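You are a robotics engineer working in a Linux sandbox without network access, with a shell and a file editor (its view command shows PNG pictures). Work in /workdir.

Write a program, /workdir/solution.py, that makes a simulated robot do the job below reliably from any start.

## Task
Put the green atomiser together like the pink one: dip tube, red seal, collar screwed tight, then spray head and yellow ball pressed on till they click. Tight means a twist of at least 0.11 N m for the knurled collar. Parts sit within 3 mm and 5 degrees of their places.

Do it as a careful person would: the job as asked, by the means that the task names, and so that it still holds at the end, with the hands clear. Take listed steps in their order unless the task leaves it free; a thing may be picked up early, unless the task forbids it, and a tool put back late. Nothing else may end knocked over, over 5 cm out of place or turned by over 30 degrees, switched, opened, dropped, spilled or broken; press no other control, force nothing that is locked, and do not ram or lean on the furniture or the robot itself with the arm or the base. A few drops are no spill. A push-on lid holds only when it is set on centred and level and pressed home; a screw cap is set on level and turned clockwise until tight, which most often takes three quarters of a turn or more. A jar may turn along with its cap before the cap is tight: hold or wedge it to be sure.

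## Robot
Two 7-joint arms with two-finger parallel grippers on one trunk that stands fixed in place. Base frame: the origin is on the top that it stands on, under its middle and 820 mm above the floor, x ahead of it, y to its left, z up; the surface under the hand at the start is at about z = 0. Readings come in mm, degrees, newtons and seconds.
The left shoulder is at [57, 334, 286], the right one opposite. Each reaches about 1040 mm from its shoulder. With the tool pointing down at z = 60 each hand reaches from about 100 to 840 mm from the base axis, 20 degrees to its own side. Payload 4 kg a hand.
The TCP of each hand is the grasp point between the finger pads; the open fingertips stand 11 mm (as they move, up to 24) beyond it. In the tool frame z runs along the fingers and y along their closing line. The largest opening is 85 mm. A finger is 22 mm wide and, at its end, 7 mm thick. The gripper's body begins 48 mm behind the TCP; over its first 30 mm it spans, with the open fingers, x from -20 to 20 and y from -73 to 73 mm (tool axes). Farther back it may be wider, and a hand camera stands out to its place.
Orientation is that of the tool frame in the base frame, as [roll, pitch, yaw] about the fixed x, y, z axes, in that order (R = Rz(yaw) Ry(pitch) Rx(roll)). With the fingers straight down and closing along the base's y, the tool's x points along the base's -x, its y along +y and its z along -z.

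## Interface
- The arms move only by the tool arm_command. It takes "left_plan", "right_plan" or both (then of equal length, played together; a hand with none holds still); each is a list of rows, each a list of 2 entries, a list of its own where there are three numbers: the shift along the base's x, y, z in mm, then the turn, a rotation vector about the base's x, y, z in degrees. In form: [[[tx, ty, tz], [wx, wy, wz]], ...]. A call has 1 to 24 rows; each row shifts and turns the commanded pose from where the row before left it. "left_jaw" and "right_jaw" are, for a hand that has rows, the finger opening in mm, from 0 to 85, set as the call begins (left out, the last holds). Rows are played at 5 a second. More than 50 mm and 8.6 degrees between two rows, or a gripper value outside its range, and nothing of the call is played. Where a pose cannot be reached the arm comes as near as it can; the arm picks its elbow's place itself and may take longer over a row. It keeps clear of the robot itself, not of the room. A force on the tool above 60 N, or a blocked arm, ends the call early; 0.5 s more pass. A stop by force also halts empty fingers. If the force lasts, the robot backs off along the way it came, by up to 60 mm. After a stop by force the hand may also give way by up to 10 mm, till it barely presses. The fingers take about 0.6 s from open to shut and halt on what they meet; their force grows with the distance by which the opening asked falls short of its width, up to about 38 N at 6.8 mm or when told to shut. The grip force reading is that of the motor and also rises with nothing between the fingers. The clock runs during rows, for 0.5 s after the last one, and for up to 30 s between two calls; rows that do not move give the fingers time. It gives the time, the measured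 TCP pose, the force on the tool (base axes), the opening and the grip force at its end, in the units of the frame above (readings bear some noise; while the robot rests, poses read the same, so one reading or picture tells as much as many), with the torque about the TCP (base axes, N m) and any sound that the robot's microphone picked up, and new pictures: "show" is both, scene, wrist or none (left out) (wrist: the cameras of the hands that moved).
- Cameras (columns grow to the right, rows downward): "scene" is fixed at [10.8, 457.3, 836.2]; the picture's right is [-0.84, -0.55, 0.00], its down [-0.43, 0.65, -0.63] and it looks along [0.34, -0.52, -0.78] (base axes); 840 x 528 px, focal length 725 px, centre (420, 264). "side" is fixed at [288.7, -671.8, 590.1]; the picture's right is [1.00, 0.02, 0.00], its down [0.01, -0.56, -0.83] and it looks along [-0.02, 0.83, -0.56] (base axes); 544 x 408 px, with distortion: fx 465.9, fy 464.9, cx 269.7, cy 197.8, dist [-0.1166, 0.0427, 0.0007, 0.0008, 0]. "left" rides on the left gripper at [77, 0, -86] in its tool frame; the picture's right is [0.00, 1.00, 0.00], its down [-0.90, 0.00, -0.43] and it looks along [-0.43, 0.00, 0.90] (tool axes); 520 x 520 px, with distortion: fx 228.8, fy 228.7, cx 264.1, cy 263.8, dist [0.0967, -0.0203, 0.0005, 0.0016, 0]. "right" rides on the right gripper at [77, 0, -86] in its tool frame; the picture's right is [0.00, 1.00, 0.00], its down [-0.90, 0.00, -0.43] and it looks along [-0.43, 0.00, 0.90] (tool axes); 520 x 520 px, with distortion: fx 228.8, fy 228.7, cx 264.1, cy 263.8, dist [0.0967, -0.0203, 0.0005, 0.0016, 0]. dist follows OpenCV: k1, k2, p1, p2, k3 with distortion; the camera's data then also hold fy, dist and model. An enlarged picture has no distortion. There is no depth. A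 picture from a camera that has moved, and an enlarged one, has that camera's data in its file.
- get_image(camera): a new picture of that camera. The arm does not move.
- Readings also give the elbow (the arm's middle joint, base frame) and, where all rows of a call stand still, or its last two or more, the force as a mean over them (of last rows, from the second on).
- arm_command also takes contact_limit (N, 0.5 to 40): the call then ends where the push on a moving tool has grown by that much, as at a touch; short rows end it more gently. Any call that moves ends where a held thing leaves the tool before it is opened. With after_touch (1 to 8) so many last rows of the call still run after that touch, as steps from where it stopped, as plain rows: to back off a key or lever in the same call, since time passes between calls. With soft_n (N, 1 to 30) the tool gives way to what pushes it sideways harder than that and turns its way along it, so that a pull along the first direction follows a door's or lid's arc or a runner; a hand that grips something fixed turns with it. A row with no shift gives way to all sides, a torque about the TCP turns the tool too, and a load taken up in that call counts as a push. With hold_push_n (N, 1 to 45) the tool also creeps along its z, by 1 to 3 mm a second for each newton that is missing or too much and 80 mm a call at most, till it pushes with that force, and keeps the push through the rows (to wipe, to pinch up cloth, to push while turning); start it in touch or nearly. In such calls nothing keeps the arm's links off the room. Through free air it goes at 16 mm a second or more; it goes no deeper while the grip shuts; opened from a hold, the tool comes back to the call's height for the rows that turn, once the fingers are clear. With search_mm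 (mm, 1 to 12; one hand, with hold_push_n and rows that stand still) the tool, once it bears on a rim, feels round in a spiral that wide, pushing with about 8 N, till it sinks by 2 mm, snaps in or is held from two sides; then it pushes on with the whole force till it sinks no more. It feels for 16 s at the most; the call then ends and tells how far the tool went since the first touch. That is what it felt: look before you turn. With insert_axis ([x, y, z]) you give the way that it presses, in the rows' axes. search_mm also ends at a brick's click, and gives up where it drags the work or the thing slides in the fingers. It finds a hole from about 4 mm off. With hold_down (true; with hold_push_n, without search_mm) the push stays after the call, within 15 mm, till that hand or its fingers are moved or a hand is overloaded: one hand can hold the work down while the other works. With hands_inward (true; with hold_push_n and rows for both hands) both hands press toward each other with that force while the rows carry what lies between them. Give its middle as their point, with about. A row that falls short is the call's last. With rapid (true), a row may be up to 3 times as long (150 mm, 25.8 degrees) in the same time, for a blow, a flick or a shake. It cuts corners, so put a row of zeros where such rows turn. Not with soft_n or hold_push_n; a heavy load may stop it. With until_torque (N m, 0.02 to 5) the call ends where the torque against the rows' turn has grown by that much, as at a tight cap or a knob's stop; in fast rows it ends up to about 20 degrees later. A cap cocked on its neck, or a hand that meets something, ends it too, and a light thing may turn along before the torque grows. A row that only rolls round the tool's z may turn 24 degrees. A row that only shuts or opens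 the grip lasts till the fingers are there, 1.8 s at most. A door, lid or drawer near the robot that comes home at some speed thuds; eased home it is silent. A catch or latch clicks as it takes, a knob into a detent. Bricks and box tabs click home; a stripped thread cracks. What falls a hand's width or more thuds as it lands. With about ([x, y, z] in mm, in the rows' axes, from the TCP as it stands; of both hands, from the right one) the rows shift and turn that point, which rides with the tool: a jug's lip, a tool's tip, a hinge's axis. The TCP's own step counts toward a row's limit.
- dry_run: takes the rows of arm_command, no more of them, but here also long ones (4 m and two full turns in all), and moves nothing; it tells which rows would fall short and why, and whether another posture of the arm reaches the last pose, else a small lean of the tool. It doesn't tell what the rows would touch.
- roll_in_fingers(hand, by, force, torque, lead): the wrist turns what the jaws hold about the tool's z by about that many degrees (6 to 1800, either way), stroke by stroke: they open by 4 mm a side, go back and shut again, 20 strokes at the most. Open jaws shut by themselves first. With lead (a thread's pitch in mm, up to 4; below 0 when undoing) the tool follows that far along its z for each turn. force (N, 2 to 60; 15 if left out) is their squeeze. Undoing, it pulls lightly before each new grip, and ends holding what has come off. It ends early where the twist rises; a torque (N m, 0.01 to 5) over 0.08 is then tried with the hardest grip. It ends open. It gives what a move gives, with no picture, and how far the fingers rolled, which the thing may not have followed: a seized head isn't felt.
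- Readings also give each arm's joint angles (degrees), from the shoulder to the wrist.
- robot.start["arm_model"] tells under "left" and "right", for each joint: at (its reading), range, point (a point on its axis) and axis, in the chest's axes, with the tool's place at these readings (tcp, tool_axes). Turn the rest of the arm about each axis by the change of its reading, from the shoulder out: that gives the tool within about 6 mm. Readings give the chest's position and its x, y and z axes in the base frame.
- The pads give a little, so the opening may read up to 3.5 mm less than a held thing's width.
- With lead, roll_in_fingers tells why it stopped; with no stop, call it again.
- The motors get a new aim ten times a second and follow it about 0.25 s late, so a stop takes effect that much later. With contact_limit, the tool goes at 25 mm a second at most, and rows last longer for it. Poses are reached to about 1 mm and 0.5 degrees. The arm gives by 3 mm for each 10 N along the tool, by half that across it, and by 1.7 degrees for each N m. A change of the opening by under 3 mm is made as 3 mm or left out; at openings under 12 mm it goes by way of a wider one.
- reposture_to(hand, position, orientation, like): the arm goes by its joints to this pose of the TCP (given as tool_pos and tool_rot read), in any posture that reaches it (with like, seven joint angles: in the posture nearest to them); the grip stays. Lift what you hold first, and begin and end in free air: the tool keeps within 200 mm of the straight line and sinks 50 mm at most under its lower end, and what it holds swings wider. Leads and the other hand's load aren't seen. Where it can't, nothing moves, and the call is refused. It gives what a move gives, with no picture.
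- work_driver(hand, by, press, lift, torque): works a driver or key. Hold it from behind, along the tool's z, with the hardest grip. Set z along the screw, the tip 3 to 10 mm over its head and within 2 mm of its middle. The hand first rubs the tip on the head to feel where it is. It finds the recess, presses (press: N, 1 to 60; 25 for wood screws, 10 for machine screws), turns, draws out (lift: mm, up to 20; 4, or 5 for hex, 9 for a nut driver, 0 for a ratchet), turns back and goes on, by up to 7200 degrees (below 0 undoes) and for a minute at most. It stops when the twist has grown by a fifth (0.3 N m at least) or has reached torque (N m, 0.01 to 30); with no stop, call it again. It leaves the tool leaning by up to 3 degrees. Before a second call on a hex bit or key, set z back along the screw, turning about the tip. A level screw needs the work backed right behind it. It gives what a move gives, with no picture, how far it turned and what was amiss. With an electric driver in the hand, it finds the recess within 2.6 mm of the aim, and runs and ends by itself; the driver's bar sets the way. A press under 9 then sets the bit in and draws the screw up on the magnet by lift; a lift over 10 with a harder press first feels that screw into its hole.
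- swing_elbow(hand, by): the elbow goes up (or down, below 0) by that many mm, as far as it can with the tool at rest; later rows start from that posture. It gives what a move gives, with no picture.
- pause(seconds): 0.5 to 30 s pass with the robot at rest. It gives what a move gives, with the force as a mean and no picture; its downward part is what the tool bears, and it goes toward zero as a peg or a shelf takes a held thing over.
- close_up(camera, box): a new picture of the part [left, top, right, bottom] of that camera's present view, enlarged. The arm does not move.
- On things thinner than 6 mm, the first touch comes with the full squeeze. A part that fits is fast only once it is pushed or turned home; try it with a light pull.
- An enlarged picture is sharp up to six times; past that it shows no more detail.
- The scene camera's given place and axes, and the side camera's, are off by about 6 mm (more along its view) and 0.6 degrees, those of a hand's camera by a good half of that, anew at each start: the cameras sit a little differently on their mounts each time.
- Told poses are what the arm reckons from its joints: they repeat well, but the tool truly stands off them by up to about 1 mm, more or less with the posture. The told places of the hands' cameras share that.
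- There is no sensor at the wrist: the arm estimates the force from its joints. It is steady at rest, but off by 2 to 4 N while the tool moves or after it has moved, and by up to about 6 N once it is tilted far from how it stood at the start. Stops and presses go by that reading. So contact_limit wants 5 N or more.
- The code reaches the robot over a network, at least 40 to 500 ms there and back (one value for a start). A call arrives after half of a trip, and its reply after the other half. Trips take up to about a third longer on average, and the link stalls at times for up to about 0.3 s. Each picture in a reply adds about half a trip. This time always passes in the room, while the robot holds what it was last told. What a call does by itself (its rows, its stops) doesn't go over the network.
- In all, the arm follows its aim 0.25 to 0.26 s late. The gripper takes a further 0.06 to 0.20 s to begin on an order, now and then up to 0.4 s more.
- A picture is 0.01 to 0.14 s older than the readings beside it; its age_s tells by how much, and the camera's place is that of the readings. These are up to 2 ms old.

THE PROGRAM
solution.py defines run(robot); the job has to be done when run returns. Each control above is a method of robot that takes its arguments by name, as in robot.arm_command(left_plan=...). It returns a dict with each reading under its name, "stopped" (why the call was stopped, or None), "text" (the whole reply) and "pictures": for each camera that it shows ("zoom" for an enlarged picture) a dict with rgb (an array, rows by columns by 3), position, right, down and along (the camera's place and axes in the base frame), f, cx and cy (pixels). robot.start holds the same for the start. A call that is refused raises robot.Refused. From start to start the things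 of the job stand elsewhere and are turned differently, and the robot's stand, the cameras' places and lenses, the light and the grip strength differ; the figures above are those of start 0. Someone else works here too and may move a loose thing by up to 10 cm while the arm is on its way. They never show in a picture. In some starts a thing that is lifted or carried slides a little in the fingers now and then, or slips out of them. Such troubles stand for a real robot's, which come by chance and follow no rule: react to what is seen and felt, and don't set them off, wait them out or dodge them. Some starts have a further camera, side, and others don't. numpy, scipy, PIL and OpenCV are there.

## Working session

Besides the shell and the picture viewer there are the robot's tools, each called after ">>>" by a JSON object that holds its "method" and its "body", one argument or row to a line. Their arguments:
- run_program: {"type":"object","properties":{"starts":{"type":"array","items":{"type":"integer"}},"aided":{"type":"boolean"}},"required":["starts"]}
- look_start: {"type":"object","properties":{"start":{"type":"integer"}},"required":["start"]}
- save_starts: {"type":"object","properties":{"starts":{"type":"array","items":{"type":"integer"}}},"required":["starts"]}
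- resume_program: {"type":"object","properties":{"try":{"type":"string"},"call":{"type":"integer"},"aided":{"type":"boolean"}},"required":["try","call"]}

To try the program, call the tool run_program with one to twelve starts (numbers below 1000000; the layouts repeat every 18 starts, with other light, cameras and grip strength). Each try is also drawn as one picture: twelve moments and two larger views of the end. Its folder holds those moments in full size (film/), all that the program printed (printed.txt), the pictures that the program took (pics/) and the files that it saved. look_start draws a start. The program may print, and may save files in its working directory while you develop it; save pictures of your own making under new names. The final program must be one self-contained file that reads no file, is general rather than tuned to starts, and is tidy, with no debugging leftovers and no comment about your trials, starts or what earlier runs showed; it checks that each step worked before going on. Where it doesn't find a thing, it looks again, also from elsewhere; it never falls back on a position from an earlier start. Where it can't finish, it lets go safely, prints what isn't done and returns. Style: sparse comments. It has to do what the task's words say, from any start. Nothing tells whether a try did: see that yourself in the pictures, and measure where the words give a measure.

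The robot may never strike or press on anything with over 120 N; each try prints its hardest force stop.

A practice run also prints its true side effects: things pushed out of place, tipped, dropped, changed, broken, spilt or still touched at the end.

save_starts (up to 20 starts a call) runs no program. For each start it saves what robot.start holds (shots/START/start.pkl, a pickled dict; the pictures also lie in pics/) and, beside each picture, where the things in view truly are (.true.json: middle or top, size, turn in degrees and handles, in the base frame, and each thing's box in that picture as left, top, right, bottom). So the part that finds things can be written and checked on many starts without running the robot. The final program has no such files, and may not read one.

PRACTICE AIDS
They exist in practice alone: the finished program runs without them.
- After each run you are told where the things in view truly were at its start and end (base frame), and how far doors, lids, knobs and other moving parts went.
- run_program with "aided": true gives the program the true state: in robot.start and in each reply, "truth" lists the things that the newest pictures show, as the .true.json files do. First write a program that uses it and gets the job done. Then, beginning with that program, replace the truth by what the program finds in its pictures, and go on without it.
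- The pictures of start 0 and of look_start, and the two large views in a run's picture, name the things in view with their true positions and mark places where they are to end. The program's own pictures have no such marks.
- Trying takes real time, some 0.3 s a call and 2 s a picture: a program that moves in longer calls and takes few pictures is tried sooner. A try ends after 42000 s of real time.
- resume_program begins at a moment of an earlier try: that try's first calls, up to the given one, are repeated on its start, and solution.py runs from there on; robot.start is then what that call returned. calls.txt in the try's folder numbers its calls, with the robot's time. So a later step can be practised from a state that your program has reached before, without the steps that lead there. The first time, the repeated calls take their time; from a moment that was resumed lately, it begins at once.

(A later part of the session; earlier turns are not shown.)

```bash
cd /workdir && cat dev2.py drop.py how1.py ex.sh; ./ex.sh 044_start0 "DROP collar" collar 70
```

```text
import pickle, builtins
np.set_printoptions(precision=2, suppress=True, linewidth=170)
_log = open('log.txt', 'w')
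def log(*a): builtins.print(*a, file=_log); _log.flush()
def print(*a): builtins.print(*a); log('>>>', *a)
_n = [0, 0]
def truth(o):
    t = o['truth']; t = t['things'] if isinstance(t, dict) else t
    return {x['name']: x for x in t}
def short(o):
    if 'truth' not in o: return ''
    return '; '.join(f"{k[-6:]} {[int(c) for c in t['centre']]} y{t.get('yaw'):.0f} t{t.get('tilt')}" for k, t in truth(o).items() if k in ('dip tube', 'neck seal', 'knurled collar', 'spray head', 'squeeze ball', 'green atomiser bottle'))
_call = Arm.call
def call(self, control, **a):
    o = _call(self, control, **a); h = self.side; _n[1] += 1
    extra = [l[:150] for l in o['text'].split('\n') if not l.startswith(('left_', 'right_', 't:', 'chest', 'truth', 'left joints allow', 'right joints allow', 'stopped'))]
    opts = {k.replace(h + '_', '').replace('contact_limit', 'cl'): v for k, v in a.items() if not k.endswith('_plan') and k not in ('hand', 'about', 'like', 'position', 'orientation')}
    r = o[h + '_tool_rot']; tilt = f' tilt{(r[0] % 360 - 180):.1f},{r[1]:.1f}' if max(abs(r[0] % 360 - 180), abs(r[1])) > 0.8 else ''
    stop = (o['stopped'] or '')
    log(f"#{_n[1]} {o['t']:.0f}s", h[0], '' if control == 'arm_command' else control[:4], opts or '', o[h+'_tool_pos'], f'y{self.yaw:.0f}{tilt}', 'F', [round(x) for x in o[h+'_force']], 'gap', o[h+'_finger_gap'], 'TOUCH' if 'changed by as much' in stop else stop[:200], extra or '', '  J', [round(x) for x in o[h+'_joint angles']], [round(x) for x in o[h+'_elbow']])
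    return o
Arm.call = call
_look = Arm.look
def look(self, point, radius):
    rb = self.robot
    class Spy:
        def close_up(s, **k):
            o = rb.close_up(**k)
            if 'truth' in o: log('   T', short(o))
            return o
    self.robot = Spy()
    try: v = _look(self, point, radius)
    finally: self.robot = rb
    _n[0] += 1; _n[1] += 1; v.n = _n[0]
    pickle.dump({k: x for k, x in v.__dict__.items() if k not in ('tones', 'directions')} | dict(gap=self.gap, point=point, side=self.side), open(f'view{v.n:03d}.pkl', 'wb'))
    cv2.imwrite(f'fit{v.n:03d}.jpg', v.rgb[..., ::-1])
    return v
Arm.look = look
_refine = View.refine
def refine(self, shape, at, *a, **k):
    f = _refine(self, shape, at, *a, **k)
    return report(self, shape, f, k)
def report(self, shape, f, k):
    name = ([p.name for p in (BOTTLE,) + STEPS if shape in (p.shape, p.whole)] + ['?'])[0]
    log(f'   fit v{getattr(self, "n", 0)} {name}', f.at, 'tool', (f.at - self.tool_at) @ self.tool_axes, f'lean {np.degrees(f.axis @ self.tool_axes if k.get("keep") else f.axis)[:2].round(1)} sup {f.support:.2f}', 'HELD' if k.get('keep') else f"zs{k.get('z_slack', 0)}")
    im = self.rgb[..., ::-1].copy()
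    for u in self.project(self.outline(shape, f.at, f.axis, 1.2, k.get('keep'))[0]):
        cv2.circle(im, tuple(np.round(u * 8).astype(int).tolist()), 6, (255, 0, 0), -1, cv2.LINE_AA, 3)
    cv2.putText(im, f'{getattr(self, "n", 0)} {f.support:.2f}', (5, 25), 0, .9, (255, 255, 0), 2)
    cv2.imwrite(f'fit{getattr(self, "n", 0):03d}.jpg', im)
    return f
View.refine = refine
_spot = View.spot
def spot(self, *patch):
    r = _spot(self, *patch); log(f'   spot v{self.n} {patch}', [(round(s, 2), int(p[0]), int(p[1])) for s, p in r]); return r
View.spot = spot
_cal = Arm.calibrate
def cal(self, neck):
    r = _cal(self, neck); log('   MOUNT', self.side, self.mount.round(3).tolist(), r); return r
Arm.calibrate = cal
for _m in ('pick', 'pick_fallen', 'set_on', 'drop_in', 'press_on', 'screw_down', 'straighten', 'push_home'):
    def _wrap(f, m):
        def g(self, part, *a):
            log('==', m, part.name, *a[:1] if m == 'set_on' else ()); return f(self, part, *a)
        return g
    setattr(Job, _m, _wrap(getattr(Job, _m), _m))

_reaches = Arm.reaches
def reaches(self, point, yaw, tilt):
    r = _reaches(self, point, yaw, tilt); _n[1] += 1; log('   dry', round(yaw), round(lean(tilt[:, 2])), r); return r
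Arm.reaches = reaches

_nb = View.nozzle_bearing
def nb(self, at):
    r = _nb(self, at); log('   NOZ', round(r, 1)); return r
View.nozzle_bearing = nb
_lying = View.lying
def lying(self, shape, *a):
    keep = View.refine; View.refine = _refine
    try: f = _lying(self, shape, *a)
    finally: View.refine = keep
    log(f'   LYING v{self.n}', f.at, f'tilt {lean(f.axis):.0f} b{bearing_of(f.axis):.0f} sup {f.support:.2f}'); return f
View.lying = lying
_shows = View.redness
def shows(self, *a):
    r = _shows(self, *a); log(f'   RED {r:.2f}'); return r
View.redness = shows
_leaning = View.leaning
def leaning(self, shape, guess, offsets, tilts, axis=UP, height=None, keep=None):
    saved = View.refine; View.refine = _refine
    try: f = _leaning(self, shape, guess, offsets, tilts, axis, height, keep)
    finally: View.refine = saved
    report(self, shape, f, dict(keep=keep, z_slack=2.5)); return f
View.leaning = leaning

_dropped = set()
_set_on = Job.set_on
def set_on(self, part, yaw):
    if part.name not in _dropped and part in DROPS:
        _dropped.add(part.name)
        rng = np.random.default_rng(int(abs(self.centre[0] * 1000)) + len(_dropped))
        arm = self.arm
        f, z, sd = HOW(rng)
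        arm.travel(self.taken_from[0] * (1 - f) + self.centre * f + rng.normal(0, sd, 3), arm.yaw) if f else None
        if z: arm.move(at_height(arm.aim + rng.normal(0, sd, 3), arm.aim[2] + z if not f else z))
        log('>>> DROP', part.name, round(f, 2), arm.at)
        arm.load = None
        arm.play([(STILL, STILL)] * 5, jaw=part.width + 20)
        raise Slipped('test drop')
    return _set_on(self, part, yaw)
Job.set_on = set_on
DROPS = STEPS
def HOW(rng): return rng.uniform(0.0, 1.0), None, 3
#!/bin/bash
# ex.sh RUN PATTERN THING N : log from pattern on
awk "/$2/{f=1} f" runs/$1/log.txt | sed -E "s/  J \[.*//; s/^   T.*($3 \[[^;]*).*/    \1/; s/\['stops so far.*//" | grep -vE "spot|zs15|^   T" | cut -c1-${5:-125} | head -$4
>>> DROP collar 0.69 [292.7  -7.  213.3]
#206 331s r  {'jaw': 50.0} [292.9, -7.0, 214.4] y1 F [1, 3, -2] gap 49.6  ['heard: thud'] 
>>> Starting over: test drop.
#207 334s r  {'jaw': 85.0} [329.6, 150.3, 268.8] y0 F [0, 0, -3] gap 85.1   
    collar [292, -7, 21] y-108 t0
#209 336s r  {'jaw': 85.0} [329.3, -99.6, 269.4] y0 F [-1, 2, 0] gap 85.1   
    collar [292, -7, 21] y-108 t0
#211 340s r   [329.5, -540.0, 268.5] y-70 F [-1, 3, 2] gap 85.1   
#212 343s l   [293.6, -5.3, 215.1] y-30 F [-1, 0, 1] gap 85.1   
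    collar [292, -7, 21] y-108 t0
   fit v46 collar [293.19  -7.21  11.99] tool [ -2.36  -2.92 203.08] lean [-0.  0.] sup 0.90 zs0
== pick collar
   dry 30 0 True
#215 346s l  {'jaw': 44.0} [293.9, -7.6, 214.9] y30 F [-2, 0, 1] gap 44.5   
#216 353s l  {'cl': 7} [293.7, -7.3, 62.5] y30 F [0, 0, 0] gap 44.5   
    collar [292, -7, 21] y-108 t0
   fit v47 collar [292.87  -6.9   11.96] tool [ 0.52  0.59 50.54] lean [0. 0.] sup 0.87 zs0
#218 354s l   [293.5, -7.2, 62.9] y30 F [-2, 0, 1] gap 44.5   
#219 355s l   [293.1, -6.8, 63.0] y30 F [-2, 0, 0] gap 44.5   
#220 357s l  {'cl': 7} [293.2, -6.5, 38.0] y30 F [-2, -1, -1] gap 44.5   
#221 358s l  {'jaw': 0.0} [293.1, -6.5, 37.8] y30 F [-2, -1, 0] gap 29.3   
#222 359s l   [293.6, -7.1, 58.8] y30 F [-1, 0, -1] gap 29.3   
== set_on collar None
#223 360s l   [293.1, -6.3, 214.7] y30 F [-2, 0, 0] gap 29.3   
#224 362s l   [301.4, -86.2, 214.5] y-0 F [-1, 0, 0] gap 29.3   
    collar [301, -86, 197] y-138 t0
   fit v48 seal [301.26 -85.1   88.  ] tool [  0.36   1.1  126.5 ] lean [-0.  0.] sup 0.82 zs0
#226 363s l   [302.3, -85.3, 152.1] y0 F [-2, 0, 1] gap 29.3   
    collar [302, -85, 135] y-138 t0
   fit v49 collar [302.6  -85.39 125.81] tool [-0.3  -0.14 26.29] lean [0.3 0.3] sup 0.98 HELD
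#228 364s l   [302.2, -84.1, 144.2] y0 F [1, -1, 0] gap 29.3   
#229 365s l   [300.5, -85.5, 144.7] y0 F [-2, 0, 0] gap 29.3   
#230 366s l   [301.0, -85.3, 144.3] y0 F [-1, -1, 2] gap 29.3   
#231 370s l  {'cl': 7} [301.4, -85.7, 109.6] y0 F [-2, 1, 2] gap 29.3 TOUCH  
== screw_down collar
#232 371s l  {'hold_push_n': 6} [301.4, -85.7, 109.6] y0 F [-3, 2, 6] gap 29.3   
#233 375s l  {'hold_push_n': 6} [302.1, -83.9, 111.8] y-116 F [-1, 0, -2] gap 28.9  ['left hand out of reach, approached as f
#234 376s l  {'jaw': 43.3} [301.8, -85.5, 112.5] y-116 F [-1, 0, 0] gap 43.5   
#235 378s l   [300.5, -86.5, 111.5] y-116 F [-2, -1, 0] gap 43.5   
#236 380s l roll {'by': 500, 'force': 20, 'torque': 0.2, 'lead': 2} [301.0, -86.2, 111.6] y-116 F [-1, 0, 1] gap 0.0 the jaws
#237 382s l roll {'by': 500, 'force': 20, 'torque': 0.2, 'lead': 2} [301.0, -86.4, 111.8] y-116 F [-1, 0, 1] gap 0.0 the jaws
#238 385s l roll {'by': 500, 'force': 20, 'torque': 0.2, 'lead': 2} [301.0, -86.4, 111.8] y-116 F [-1, 0, 1] gap 0.0 the jaws
#239 387s l roll {'by': 500, 'force': 20, 'torque': 0.2, 'lead': 2} [301.0, -86.4, 111.8] y-116 F [-1, 0, 1] gap 0.0 the jaws
#240 389s l roll {'by': 500, 'force': 20, 'torque': 0.2, 'lead': 2} [301.0, -86.4, 111.8] y-116 F [-1, 0, 1] gap 0.0 the jaws
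#241 391s l roll {'by': 500, 'force': 20, 'torque': 0.2, 'lead': 2} [300.9, -86.4, 111.8] y-116 F [-1, 0, 1] gap 0.0 the jaws
#242 393s l roll {'by': 500, 'force': 20, 'torque': 0.2, 'lead': 2} [300.9, -86.4, 111.8] y-116 F [-1, 0, 1] gap 0.0 the jaws
#243 395s l roll {'by': 500, 'force': 20, 'torque': 0.2, 'lead': 2} [300.9, -86.4, 111.8] y-116 F [-1, 0, 1] gap 0.0 the jaws
#244 396s l   [300.1, -86.3, 156.9] y-116 F [-1, -1, -2] gap 0.0   
#245 398s l   [300.8, -86.3, 157.1] y0 F [-2, 0, 1] gap 0.0   
>>> Stopped: the collar is not tight. Not done: collar, spray head, ball.
#246 400s l   [301.0, -86.9, 215.6] y0 F [0, 0, -1] gap 0.0   
#247 404s l   [330.1, 538.5, 269.4] y70 F [0, 0, 1] gap 0.0   
```

```bash
cd /workdir && grep -E "^#(23[0-7]|24[3-7]) " runs/044_start0/log.txt; ls runs/044_start0 | grep -v -E "view|fit"; cat runs/044_start0/printed.txt | tail -20
```

```text
#230 366s l   [301.0, -85.3, 144.3] y0 F [-1, -1, 2] gap 29.3     J [47, 35, -20, 93, 14, 55, 108] [227, 161, 633]
#231 370s l  {'cl': 7} [301.4, -85.7, 109.6] y0 F [-2, 1, 2] gap 29.3 TOUCH    J [47, 38, -20, 95, 16, 50, 107] [238, 147, 620]
#232 371s l  {'hold_push_n': 6} [301.4, -85.7, 109.6] y0 F [-3, 2, 6] gap 29.3     J [47, 38, -20, 95, 16, 50, 107] [238, 147, 620]
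#233 375s l  {'hold_push_n': 6} [302.1, -83.9, 111.8] y-116 F [-1, 0, -2] gap 28.9  ['left hand out of reach, approached as far as the arm can: row 8 (row 8: joint 6, 7 at its end (1 is at the shoulder); short by 0.0 mm and 4.0 degrees)']   J [23, 86, -108, 94, 84, 107, 176] [451, 177, 322]
#234 376s l  {'jaw': 43.3} [301.8, -85.5, 112.5] y-116 F [-1, 0, 0] gap 43.5     J [27, 92, -117, 94, 91, 117, 175] [441, 152, 273]
#235 378s l   [300.5, -86.5, 111.5] y-116 F [-2, -1, 0] gap 43.5     J [27, 92, -116, 94, 90, 116, 175] [442, 154, 279]
#236 380s l roll {'by': 500, 'force': 20, 'torque': 0.2, 'lead': 2} [301.0, -86.2, 111.6] y-116 F [-1, 0, 1] gap 0.0 the jaws are shut, and hold nothing ['fingers rolled: 0.0', 'strokes: 0']   J [27, 92, -115, 94, 90, 116, 175] [442, 153, 281]
#237 382s l roll {'by': 500, 'force': 20, 'torque': 0.2, 'lead': 2} [301.0, -86.4, 111.8] y-116 F [-1, 0, 1] gap 0.0 the jaws are shut, and hold nothing ['fingers rolled: 0.0', 'strokes: 0']   J [27, 92, -115, 94, 90, 116, 175] [442, 153, 281]
#243 395s l roll {'by': 500, 'force': 20, 'torque': 0.2, 'lead': 2} [300.9, -86.4, 111.8] y-116 F [-1, 0, 1] gap 0.0 the jaws are shut, and hold nothing ['fingers rolled: 0.0', 'strokes: 0']   J [27, 92, -115, 94, 90, 116, 175] [442, 153, 281]
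#244 396s l   [300.1, -86.3, 156.9] y-116 F [-1, -1, -2] gap 0.0     J [27, 86, -117, 91, 86, 117, 175] [439, 150, 320]
#245 398s l   [300.8, -86.3, 157.1] y0 F [-2, 0, 1] gap 0.0     J [30, 42, -50, 91, 35, 64, 90] [305, 196, 601]
#246 400s l   [301.0, -86.9, 215.6] y0 F [0, 0, -1] gap 0.0     J [29, 38, -53, 85, 31, 72, 94] [288, 211, 619]
#247 404s l   [330.1, 538.5, 269.4] y70 F [0, 0, 1] gap 0.0     J [-60, 8, -26, 106, 4, 67, 143] [84, 385, 702]
calls.txt
film
film.png
log.txt
pics
printed.txt
solution.py
Starting over: test drop.
Starting over: the dip tube had fallen over and now lies in the open.
Starting over: test drop.
Starting over: test drop.
Stopped: the collar is not tight. Not done: collar, spray head, ball.
```

View /workdir/runs/044_start0/film.png

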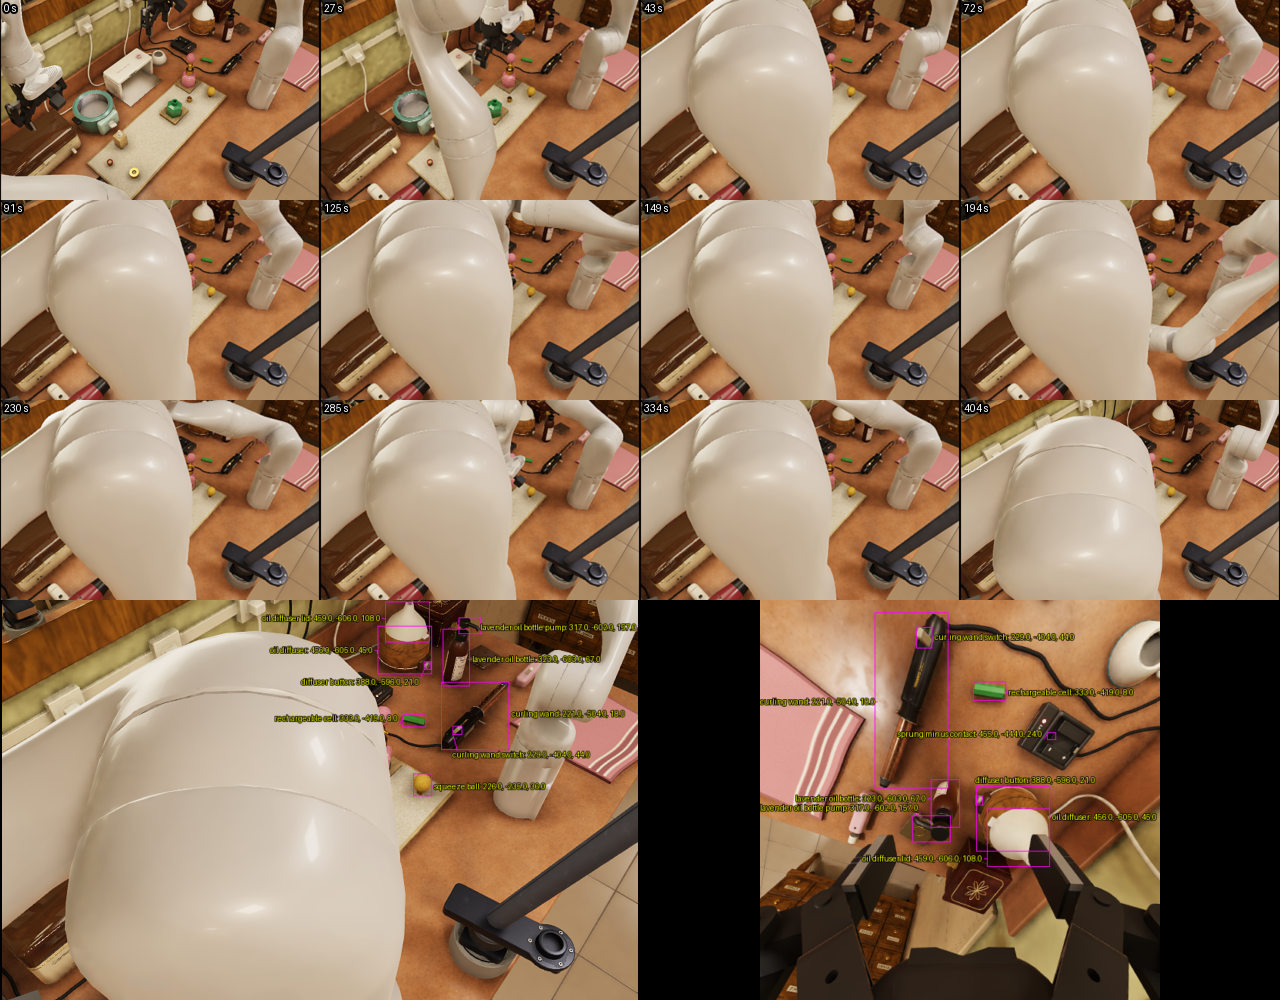

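```bash
cd /workdir && ./ex.sh 044_start2 "DROP dip" "p tube" 30 170; echo ------; ./ex.sh 044_start6 "DROP dip" "p tube" 110 150
```

```text
>>> DROP dip tube 0.26 [313.3 181.  214.6]
#50 98s r  {'jaw': 32.0} [313.2, 181.1, 214.2] y0 F [0, 1, 0] gap 32.3  ['heard: thud'] 
>>> Starting over: test drop.
#51 99s r  {'jaw': 85.0} [329.6, 149.6, 270.2] y0 F [0, -2, 0] gap 85.1   
    p tube [279, 144, 25] y-46 t103
#53 101s r  {'jaw': 85.0} [330.2, -100.4, 269.4] y0 F [-1, 1, 1] gap 85.1   
    p tube [279, 144, 25] y-46 t103
#55 105s r   [330.3, -539.6, 270.2] y-70 F [0, -1, -1] gap 85.1   
#56 108s l   [400.3, 200.2, 214.4] y50 F [0, 0, 0] gap 85.1   
    p tube [279, 144, 25] y-46 t103
   fit v18 dip tube [396.37 193.63  70.  ] tool [  7.82  -0.89 144.39] lean [-0.  0.] sup 0.19 zs0
#58 112s l   [328.0, 539.2, 269.1] y70 F [1, 1, 0] gap 85.1   
#59 116s r   [255.9, 134.1, 213.3] y30 F [0, 0, 2] gap 85.1   
    p tube [279, 144, 25] y-46 t103
   fit v19 dip tube [240.85 123.3   70.  ] tool [ 17.93  -1.43 143.37] lean [ 0. -0.] sup 0.21 zs0
    p tube [279, 144, 25] y-46 t103
   LYING v20 [266.22 138.3   20.18] tilt 105 b-154 sup 0.76
== pick dip tube
== pick_fallen dip tube
   dry -154 65 False
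   dry -154 65 False
>>> Stopped: the dip tube is out of reach. Not done: dip tube, seal, collar, spray head, ball.
#64 128s r   [256.7, 133.1, 213.9] y30 F [1, 1, 2] gap 85.1   
#65 132s r   [329.9, -541.2, 268.7] y-70 F [0, 0, -1] gap 85.1   
------
>>> DROP dip tube 0.98 [296.9 -19.  214. ]
#50 83s r  {'jaw': 32.0} [296.8, -18.9, 213.7] y0 F [0, 0, 1] gap 32.4  ['heard: thud'] 
>>> Starting over: test drop.
#51 84s r  {'jaw': 26.0} [294.1, -26.3, 213.8] y0 F [0, 0, 1] gap 26.5   
#52 86s r   [293.7, -26.0, 148.8] y0 F [0, 0, 2] gap 26.5   
    p tube [355, -7, 25] y-8 t103
   fit v16 dip tube [291.57 -27.5   84.87] tool [ 1.8  -1.61 63.94] lean [-2.8  3.6] sup 0.33 zs2.5
   fit v16 dip tube [289.13 -26.54  89.41] tool [ 4.25 -0.64 59.42] lean [-19.9   0.6] sup 0.50 zs2.5
#54 89s r   [293.4, -26.3, 214.5] y0 F [0, 0, -1] gap 26.5   
#55 91s r  {'jaw': 85.0} [331.2, 150.7, 268.8] y-0 F [1, 0, 1] gap 85.3   
    p tube [355, -7, 25] y-8 t103
#57 93s r  {'jaw': 85.0} [330.9, -99.8, 269.2] y0 F [0, 1, 2] gap 85.3   
    p tube [355, -7, 25] y-8 t103
#59 97s r   [331.1, -539.3, 269.5] y-70 F [0, 0, 1] gap 85.3   
#60 100s l   [418.6, 144.4, 215.5] y40 F [-2, 2, 0] gap 85.3   
    p tube [355, -7, 25] y-8 t103
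   fit v19 dip tube [413.09 135.03  70.  ] tool [ 10.    -3.87 145.51] lean [-0. -0.] sup 0.16 zs0
#62 101s l   [407.9, 168.6, 215.5] y40 F [-2, 0, 0] gap 85.3   
    p tube [355, -7, 25] y-8 t103
   fit v20 dip tube [396.05 166.69  70.  ] tool [ 10.04   6.68 145.5 ] lean [-0.  0.] sup 0.16 zs0
    p tube [355, -7, 25] y-8 t103
   LYING v21 [413.92 186.04  11.71] tilt 143 b70 sup 0.41
#65 111s l   [392.9, 171.8, 215.5] y40 F [0, 1, 0] gap 85.3   
    p tube [355, -7, 25] y-8 t103
   fit v22 dip tube [394.15 166.97  70.  ] tool [  1.9   -3.99 145.52] lean [-0. -0.] sup 0.19 zs0
#67 114s l   [366.7, -14.8, 216.2] y-30 F [-1, 1, 0] gap 85.3   
    p tube [355, -7, 25] y-8 t103
   fit v23 dip tube [355.33 -13.72  70.  ] tool [ 10.4   -4.2  146.22] lean [ 0. -0.] sup 0.24 zs0
    p tube [355, -7, 25] y-8 t103
   LYING v24 [366.   -18.45  16.37] tilt 102 b-49 sup 0.66
== pick dip tube
== pick_fallen dip tube
   dry 311 12 True
#71 128s l   [366.3, -14.6, 215.9] y221 F [-2, 2, 0] gap 85.3   
#72 131s l  {'jaw': 11.0} [355.5, -3.8, 215.6] y311 F [0, 0, 0] gap 11.1   
#73 132s l   [355.3, -3.1, 215.5] y311 tilt-0.2,-12.5 F [-1, 1, 0] gap 11.1   
#74 138s l  {'cl': 7} [355.3, -2.9, 77.0] y311 tilt-0.2,-12.4 F [-1, 0, 0] gap 11.1   
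    p tube [355, -7, 25] y-8 t103
   fit v25 dip tube [367.18 -20.24  16.49] tool [-33.38  -2.68  54.61] lean [ 37.  -42.1] sup 0.51 zs2.5
#76 140s l   [355.5, -5.5, 76.7] y311 tilt-0.2,-12.4 F [-1, 1, 0] gap 11.1   
#77 141s l   [354.6, -5.6, 76.9] y311 tilt-0.2,-12.4 F [-1, 0, 1] gap 11.1   
#78 142s l   [354.7, -5.7, 77.4] y311 tilt-0.2,-12.3 F [-1, 1, 2] gap 11.1   
#79 143s l   [354.9, -6.1, 77.0] y311 tilt-0.2,-12.4 F [-1, 1, 1] gap 11.1   
#80 145s l  {'cl': 7} [355.0, -6.6, 43.0] y311 tilt-0.2,-12.4 F [-1, 0, 0] gap 11.1   
#81 146s l  {'jaw': 0.0} [355.0, -6.6, 43.1] y311 tilt-0.2,-12.3 F [-1, 0, 0] gap 3.5   
#82 147s l   [354.7, -6.2, 62.8] y311 tilt-0.2,-12.3 F [-1, 0, 0] gap 3.5   
#83 149s l   [354.4, -7.4, 215.0] y311 tilt-0.2,-12.4 F [0, 1, 0] gap 3.5   
#84 150s l   [354.6, -7.6, 215.5] y272 tilt0.0,-12.5 F [-1, 0, 2] gap 3.5   
#85 153s l   [276.3, 104.9, 214.7] y182 F [0, 0, 0] gap 3.5   
#86 155s l   [300.1, 105.0, 57.4] y182 F [-1, 1, 1] gap 3.5   
#87 157s l  {'cl': 7} [299.8, 104.8, 42.2] y182 F [-2, 0, 0] gap 3.5 TOUCH  
#88 158s l  {'jaw': 17.5} [299.7, 104.9, 42.1] y182 F [-2, -1, 0] gap 18.1   
>>> Starting over: the dip tube had fallen over and now lies in the open.
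#89 160s l   [300.3, 105.7, 216.1] y182 F [0, 1, 0] gap 18.1   
#90 162s l   [299.8, 105.0, 214.8] y90 F [0, 1, 0] gap 18.1   
#91 165s l  {'jaw': 85.0} [331.5, 149.9, 270.5] y0 F [-2, 0, 0] gap 85.3   
    p tube [291, 103, 21] y-86 t88
#93 168s l  {'jaw': 85.0} [331.7, -99.4, 270.8] y0 F [-1, 0, 0] gap 85.3   
    p tube [291, 103, 21] y-87 t89
#95 172s l   [420.8, 142.5, 215.0] y90 F [0, 2, 1] gap 85.3   
    p tube [290, 103, 22] y-89 t91
   fit v28 dip tube [401.65 159.36  70.  ] tool [-17.11  19.4  144.94] lean [ 0. -0.] sup 0.23 zs0
#97 175s l   [330.4, 540.0, 270.2] y70 F [0, 1, 0] gap 85.3   
#98 180s r   [267.9, 104.0, 214.5] y-50 F [1, 0, 2] gap 85.3   
    p tube [290, 103, 22] y-89 t91
   fit v29 dip tube [257.51 116.19  70.  ] tool [ 16.02  -0.32 144.5 ] lean [-0. -0.] sup 0.19 zs0
    p tube [290, 103, 22] y-89 t91
   LYING v30 [276.24 101.72  20.6 ] tilt 90 b-179 sup 0.73
== pick dip tube
== pick_fallen dip tube
   dry -179 50 True
#102 190s r   [267.0, 103.6, 215.2] y-89 F [1, 0, 1] gap 85.3   
#103 193s r  {'jaw': 26.0} [248.2, 100.2, 214.9] y-179 F [1, 0, 1] gap 25.9   
#104 196s r   [247.6, 100.7, 215.0] y-178 tilt-0.4,-50.6 F [0, 1, 2] gap 25.9   
#105 203s r  {'cl': 7} [248.3, 101.3, 71.7] y-179 tilt-0.4,-50.6 F [-1, 0, 3] gap 25.9   
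    p tube [290, 103, 22] y-89 t91
   fit v31 dip tube [276.15 102.31  21.19] tool [-21.34  -0.71  53.59] lean [-57.3  -1.6] sup 0.82 zs2.5
#107 204s r   [246.4, 100.6, 71.2] y-178 tilt-0.5,-50.6 F [0, 0, 3] gap 25.9   
#108 205s r   [246.3, 101.8, 71.6] y-178 tilt-0.4,-50.6 F [0, 1, 2] gap 25.9   
#109 207s r  {'cl': 7} [247.1, 101.8, 37.8] y-178 tilt-0.5,-50.6 F [0, 1, 3] gap 25.9   
#110 208s r  {'jaw': 0.0} [247.3, 101.6, 37.7] y-178 tilt-0.5,-50.6 F [0, 1, 4] gap 11.6   
#111 209s r   [246.9, 101.4, 57.7] y-178 tilt-0.5,-50.6 F [0, 1, 2] gap 11.6   
== set_on dip tube 2.3036380196800224
#112 211s r   [246.8, 101.8, 214.2] y-178 tilt-0.5,-50.6 F [1, 1, 3] gap 11.6   
#113 214s r   [247.1, 101.8, 214.3] y-178 F [0, 1, 1] gap 11.6   
#114 215s r   [247.2, 101.3, 213.2] y-130 F [0, -1, 2] gap 0.0 stopped in row 3 (right hand): the held thing left the tool; the commanded pose is now 
>>> Starting over: the dip tube slipped out of the fingers.
#115 216s r   [247.1, 101.9, 212.8] y-90 F [0, 0, 2] gap 0.0   
#116 220s r  {'jaw': 85.0} [330.9, 149.0, 270.6] y0 F [1, -1, 2] gap 85.3   
    p tube [233, 86, 19] y-70 t82
#118 222s r  {'jaw': 85.0} [330.8, -101.2, 270.7] y0 F [1, 0, 2] gap 85.3   
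    p tube [233, 86, 19] y-70 t82
#120 224s r   [212.6, 54.4, 215.6] y0 F [0, -1, 2] gap 85.3   
    p tube [233, 86, 19] y-70 t82
   fit v34 dip tube [193.32  73.04  70.  ] tool [ 19.03  18.64 145.63] lean [ 0. -0.] sup 0.20 zs0
#122 225s r   [210.9, 77.9, 214.8] y-0 F [1, 0, 1] gap 85.3   
    p tube [233, 86, 19] y-70 t82
   fit v35 dip tube [192.85  78.33  70.  ] tool [ 17.8    0.4  144.83] lean [-0.  0.] sup 0.25 zs0
    p tube [233, 86, 19] y-70 t82
   LYING v36 [219.46  82.23  20.43] tilt 81 b-165 sup 0.86
== pick dip tube
== pick_fallen dip tube
   dry -165 41 False
   dry -165 41 False
>>> Stopped: the dip tube is out of reach. Not done: dip tube, seal, collar, spray head, ball.
#127 236s r   [210.7, 77.7, 214.9] y0 F [1, 0, 1] gap 85.3   
#128 240s r   [331.3, -540.4, 269.8] y-70 F [0, 0, 1] gap 85.3   
```

```bash
cd /workdir && ./ex.sh 044_start7 "DROP dip" "p tube" 400 130 | grep -vE "zs0|jaw': 85|^    p tube" | head -120
```

```text
>>> DROP dip tube 0.09 [385.6  79.4 212.5]
#51 88s r  {'jaw': 32.0} [385.7, 79.4, 213.1] y-0 F [0, 2, -1] gap 32.6  ['heard: thud'] 
>>> Starting over: test drop.
#56 94s r   [375.5, 80.9, 213.2] y30 F [0, -2, -1] gap 85.1   
#58 96s r   [364.7, 14.4, 213.2] y30 F [0, 1, -1] gap 85.1   
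   LYING v21 [363.88  26.82  20.66] tilt 81 b-98 sup 0.80
== pick dip tube
== pick_fallen dip tube
   dry -98 9 True
#62 107s r   [364.7, 15.4, 213.2] y-8 F [-1, 0, 0] gap 85.1   
#63 110s r  {'jaw': 26.0} [363.5, 16.1, 213.6] y-98 F [0, 0, -1] gap 25.9   
#64 111s r   [364.2, 16.3, 213.6] y-98 tilt-0.2,8.4 F [-1, -1, 0] gap 25.5   
#65 117s r  {'cl': 7} [363.4, 15.6, 76.8] y-98 tilt-0.3,8.6 F [-1, 0, 1] gap 25.5   
   fit v22 dip tube [363.48  27.12  21.5 ] tool [19.56 -1.86 52.96] lean [ -8.1 -56.2] sup 0.82 zs2.5
#67 118s r   [362.7, 16.6, 77.3] y-98 tilt-0.3,8.6 F [-1, 0, 0] gap 25.9   
#68 120s r   [361.7, 16.6, 77.0] y-98 tilt-0.3,8.6 F [-1, -1, 0] gap 25.9   
#69 122s r  {'cl': 7} [362.1, 16.9, 44.1] y-98 tilt-0.3,8.6 F [-2, 1, 0] gap 25.9   
#70 123s r  {'jaw': 0.0} [362.3, 16.8, 44.2] y-98 tilt-0.3,8.6 F [-2, 1, 1] gap 11.5   
#71 124s r   [361.8, 16.9, 64.8] y-98 tilt-0.3,8.6 F [-2, 0, -1] gap 11.5   
#72 126s r   [362.1, 16.7, 212.4] y-98 tilt-0.3,8.6 F [-2, -1, -1] gap 11.5   
#73 128s r   [337.4, 20.6, 212.4] y-141 tilt-1.8,4.7 F [-1, -1, -1] gap 0.0 stopped in row 6 (right hand): the held thing left the
>>> Starting over: the dip tube slipped out of the fingers.
#74 128s r   [337.4, 20.5, 215.0] y-141 tilt-1.8,4.7 F [-1, 0, -1] gap 0.0   
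#75 130s r   [337.7, 20.0, 215.5] y-90 tilt-2.0,4.7 F [-1, 0, -1] gap 0.0   
#80 138s r   [377.1, 80.5, 216.0] y-60 F [-1, -1, -1] gap 85.1   
#82 140s r   [360.7, 32.8, 215.7] y-70 F [1, 2, -1] gap 85.1   
   LYING v27 [365.1   40.48  20.32] tilt 82 b-139 sup 0.70
== pick dip tube
== pick_fallen dip tube
   dry -139 8 True
#86 151s r  {'jaw': 26.0} [358.2, 34.7, 215.9] y-140 F [-1, -1, -2] gap 25.9   
#87 152s r   [357.9, 35.3, 215.7] y-139 tilt-0.1,8.4 F [0, 0, 0] gap 25.9   
#88 158s r  {'cl': 7} [357.9, 34.9, 77.3] y-139 tilt0.0,8.2 F [-1, -2, 0] gap 25.9   
   fit v28 dip tube [364.95  40.93  21.02] tool [17.21  0.01 54.38] lean [-43.1 -36.9] sup 0.75 zs2.5
#90 160s r   [357.9, 33.8, 77.2] y-139 tilt0.0,8.2 F [-1, -1, 0] gap 25.9   
#91 161s r   [356.7, 33.3, 77.1] y-139 tilt-0.1,8.2 F [-1, -1, 0] gap 25.9   
#92 162s r   [357.0, 34.4, 77.5] y-139 tilt0.0,8.2 F [-1, 0, 1] gap 25.9   
#93 163s r   [356.7, 33.8, 77.2] y-139 tilt-0.1,8.3 F [-1, -2, 0] gap 25.9   
#94 165s r  {'cl': 7} [356.6, 34.4, 43.8] y-139 tilt0.0,8.3 F [-1, -1, 1] gap 25.9   
#95 166s r  {'jaw': 0.0} [356.7, 34.5, 44.1] y-139 tilt0.0,8.2 F [-1, -1, 1] gap 11.8   
#96 167s r   [356.9, 34.2, 63.9] y-139 tilt-0.1,8.2 F [-1, 0, -2] gap 11.8   
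#97 168s r   [356.6, 33.8, 216.7] y-139 tilt-0.1,8.3 F [-1, -1, -2] gap 11.8   
#98 170s r   [307.8, 27.3, 216.3] y-191 F [0, -1, -1] gap 11.8   
#99 172s r   [295.3, 30.1, 57.6] y-191 F [0, -2, 0] gap 11.5   
#100 174s r  {'cl': 7} [295.6, 30.3, 42.4] y-191 F [0, -2, 0] gap 11.5 TOUCH  
#101 175s r  {'jaw': 25.8} [295.6, 30.3, 42.4] y-191 F [0, -2, -1] gap 25.5   
>>> Starting over: the dip tube had fallen over and now lies in the open.
#102 177s r   [295.4, 29.6, 214.9] y-191 F [0, 0, -2] gap 25.5   
#103 180s r   [295.2, 30.0, 214.7] y-90 F [-1, -1, -1] gap 25.5   
#108 189s r   [331.6, -538.7, 270.5] y-70 F [0, 0, -1] gap 85.1   
#109 194s l   [295.3, -191.1, 214.8] y0 F [1, -1, 0] gap 85.1   
#111 200s l   [330.0, 539.1, 268.8] y70 F [0, 0, 0] gap 85.1   
#112 204s r   [298.5, 30.2, 214.4] y0 F [0, -1, -1] gap 85.1   
   LYING v33 [308.96  26.47  23.29] tilt 95 b169 sup 0.83
== pick dip tube
== pick_fallen dip tube
   dry -191 55 True
#116 216s r   [297.7, 30.2, 214.8] y-101 F [-1, -2, -1] gap 85.1   
#117 219s r  {'jaw': 26.0} [279.7, 32.5, 214.8] y-191 F [0, 0, -2] gap 25.5   
#118 222s r   [279.7, 32.8, 214.9] y-191 tilt0.3,-55.0 F [-2, 4, -1] gap 25.5   
#119 229s r  {'cl': 7} [279.5, 33.2, 71.6] y-191 tilt0.1,-55.0 F [-2, 4, 0] gap 25.5   
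   fit v34 dip tube [308.86  26.81  22.14] tool [-23.28   0.61  52.98] lean [-56.2  11.1] sup 0.79 zs2.5
#121 231s r   [279.5, 33.2, 71.6] y-191 tilt0.1,-55.0 F [-2, 4, 0] gap 25.5   
#122 232s r   [278.8, 32.4, 71.5] y-191 tilt0.0,-55.0 F [-4, 5, 0] gap 25.5   
#123 234s r  {'cl': 7} [279.3, 33.0, 37.6] y-191 tilt0.1,-55.0 F [-2, 4, 0] gap 25.5   
#124 235s r  {'jaw': 0.0} [279.3, 33.0, 37.7] y-191 tilt0.1,-55.0 F [-2, 4, 0] gap 11.5   
#125 236s r   [279.3, 32.7, 57.7] y-191 tilt0.1,-55.0 F [-3, 4, -3] gap 11.5   
== set_on dip tube -11.280926216912093
#126 238s r   [279.6, 33.5, 213.8] y-191 tilt0.0,-55.0 F [-3, 4, -2] gap 11.5   
#127 241s r   [279.0, 32.0, 214.0] y-191 F [-1, 0, 0] gap 11.5   
#128 243s r   [279.5, 32.2, 213.8] y-101 F [0, 0, -1] gap 11.5   
#129 246s r   [291.3, -102.4, 213.6] y-11 F [0, 1, 0] gap 11.5   
#131 248s r   [275.8, -99.1, 184.3] y-11 tilt0.0,36.0 F [-3, 2, 0] gap 11.5   
   fit v36 dip tube [ 293.44 -102.59  153.  ] tool [ 3.85  0.   35.89] lean [-34.    0.3] sup 0.76 HELD
#133 250s r   [273.0, -98.1, 177.7] y-11 tilt0.0,36.0 F [-2, 2, 0] gap 11.5   
#134 251s r   [272.7, -99.2, 177.8] y-11 tilt0.0,36.0 F [-2, 2, -1] gap 11.5   
#135 252s r   [272.5, -99.1, 178.1] y-11 tilt0.0,36.0 F [-3, 2, -1] gap 11.5   
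#136 253s r   [272.2, -99.0, 178.2] y-11 tilt0.0,36.0 F [-2, 3, 0] gap 11.5   
#137 254s r   [272.0, -99.0, 178.3] y-11 tilt0.0,36.0 F [-1, 2, 0] gap 5.5   
>>> Starting over: the dip tube slipped out of the fingers.
#138 254s r   [272.1, -99.9, 215.0] y-11 tilt0.0,35.9 F [-2, 2, -2] gap 5.5   
#139 256s r   [272.8, -99.3, 215.3] y-11 F [0, 0, -1] gap 5.5   
#140 257s r  {'jaw': 26.0} [292.0, -101.8, 218.0] y0 F [-1, 0, -2] gap 25.9  ['the right upper arm leant on something, up to 31 N'
#141 259s r   [296.7, -103.8, 207.0] y-0 tilt0.3,2.4 F [0, 0, -1] gap 25.9 stopped in row 3 (right hand): the arm was blocked (upp
   fit v37 dip tube [ 288.73 -103.86   83.77] tool [ 13.12   0.53 122.79] lean [-0.1  0.3] sup 0.39 zs2.5
   fit v37 dip tube [ 287.88 -102.82   83.2 ] tool [ 14.01   1.57 123.32] lean [-10.4  -0.9] sup 0.50 zs2.5
#143 262s r   [296.4, -104.4, 215.1] y-0 tilt0.3,2.3 F [-1, 0, -1] gap 25.9  ['hardest press of base, trunk or arm so far: 71 N', 
#148 270s r   [329.2, -540.5, 269.7] y-70 F [0, 0, -1] gap 85.1  ['hardest press of base, trunk or arm so far: 71 N', 'stops so fa
#149 275s l   [294.5, -190.7, 214.9] y-30 F [1, -1, 0] gap 85.1  ['hardest press of base, trunk or arm so far: 71 N', 'stops so fa
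#151 281s l   [330.0, 539.9, 269.4] y70 F [1, -1, 0] gap 85.1  ['hardest press of base, trunk or arm so far: 71 N', 'stops so far:
#152 285s r   [140.8, 16.0, 214.6] y30 F [-1, -1, 0] gap 85.1  ['hardest press of base, trunk or arm so far: 71 N', 'stops so far:
   LYING v42 [119.55  17.3   24.71] tilt 137 b36 sup 0.01
#155 298s r   [375.0, 78.9, 215.0] y30 F [0, -1, 0] gap 85.1  ['hardest press of base, trunk or arm so far: 71 N', 'stops so far: 
#157 302s r   [430.9, -154.0, 214.8] y-40 F [-1, 0, 0] gap 85.1  ['hardest press of base, trunk or arm so far: 71 N', 'stops so fa
   LYING v45 [ 432.46 -147.46   12.14] tilt 144 b-82 sup 0.27
#160 314s r   [329.9, -540.9, 269.6] y-70 F [0, 1, -1] gap 85.1  ['hardest press of base, trunk or arm so far: 71 N', 'stops so fa
#161 317s l   [432.5, 70.4, 213.8] y30 F [1, -1, 0] gap 85.1  ['hardest press of base, trunk or arm so far: 71 N', 'stops so far: 
#163 321s l   [133.2, -164.4, 214.7] y-40 F [1, -1, 1] gap 85.1  ['hardest press of base, trunk or arm so far: 71 N', 'stops so fa
   LYING v48 [ 124.51 -151.48   11.08] tilt 104 b-48 sup 0.85
== pick dip tube
== pick_fallen dip tube
   dry -48 14 True
#167 333s l  {'jaw': 26.0} [136.2, -165.6, 214.5] y-48 F [0, -1, 0] gap 26.3  ['hardest press of base, trunk or arm so far: 71 N',
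#168 334s l   [136.3, -165.1, 214.9] y-48 tilt0.3,-12.8 F [1, -2, 1] gap 26.3  ['hardest press of base, trunk or arm so far: 71 N'
#169 340s l  {'cl': 7} [136.1, -165.2, 60.8] y-48 tilt-0.1,-13.3 F [0, -1, 1] gap 26.3  ['hardest press of base, trunk or arm so f
   fit v49 dip tube [ 124.81 -151.41   10.7 ] tool [ 5.79  0.77 52.86] lean [ 37.4 -41.4] sup 0.83 zs2.5
#171 342s l   [137.4, -164.9, 61.4] y-48 tilt-0.1,-13.3 F [1, -1, 2] gap 26.3  ['hardest press of base, trunk or arm so far: 71 N'
#172 344s l  {'cl': 7} [136.9, -165.0, 27.9] y-48 tilt-0.1,-13.3 F [1, -1, 3] gap 26.3  ['hardest press of base, trunk or arm so f
#173 345s l  {'jaw': 0.0} [137.0, -165.0, 27.9] y-48 tilt-0.1,-13.3 F [1, -1, 3] gap 11.5  ['hardest press of base, trunk or arm s
#174 346s l   [137.4, -165.3, 47.7] y-48 tilt-0.1,-13.2 F [1, -2, 1] gap 11.5  ['hardest press of base, trunk or arm so far: 71 N'
#175 347s l   [137.4, -164.9, 214.5] y-48 tilt-0.1,-13.3 F [1, -2, 1] gap 11.5  ['hardest press of base, trunk or arm so far: 71 N
#176 350s l   [137.0, -164.6, 215.0] y79 tilt0.2,-13.0 F [0, -2, 1] gap 11.5  ['hardest press of base, trunk or arm so far: 71 N',
#177 352s l   [263.5, -21.5, 214.4] y147 tilt-2.3,-2.7 F [0, -2, 1] gap 0.0 stopped in row 10 (left hand): the held thing left the
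>>> Starting over: the dip tube slipped out of the fingers.
#178 354s l   [263.7, -21.6, 214.3] y90 tilt-2.5,-2.7 F [0, -2, 1] gap 0.0  ['hardest press of base, trunk or arm so far: 71 N', '
#183 362s l   [431.7, 72.9, 214.2] y80 F [0, -1, 0] gap 84.7  ['hardest press of base, trunk or arm so far: 71 N', 'stops so far: 
#185 364s l   [276.4, -16.8, 215.2] y60 F [1, -1, 1] gap 84.7  ['hardest press of base, trunk or arm so far: 71 N', 'stops so far:
   LYING v54 [285.77  -8.65  19.89] tilt 104 b-140 sup 0.77
== pick dip tube
== pick_fallen dip tube
```

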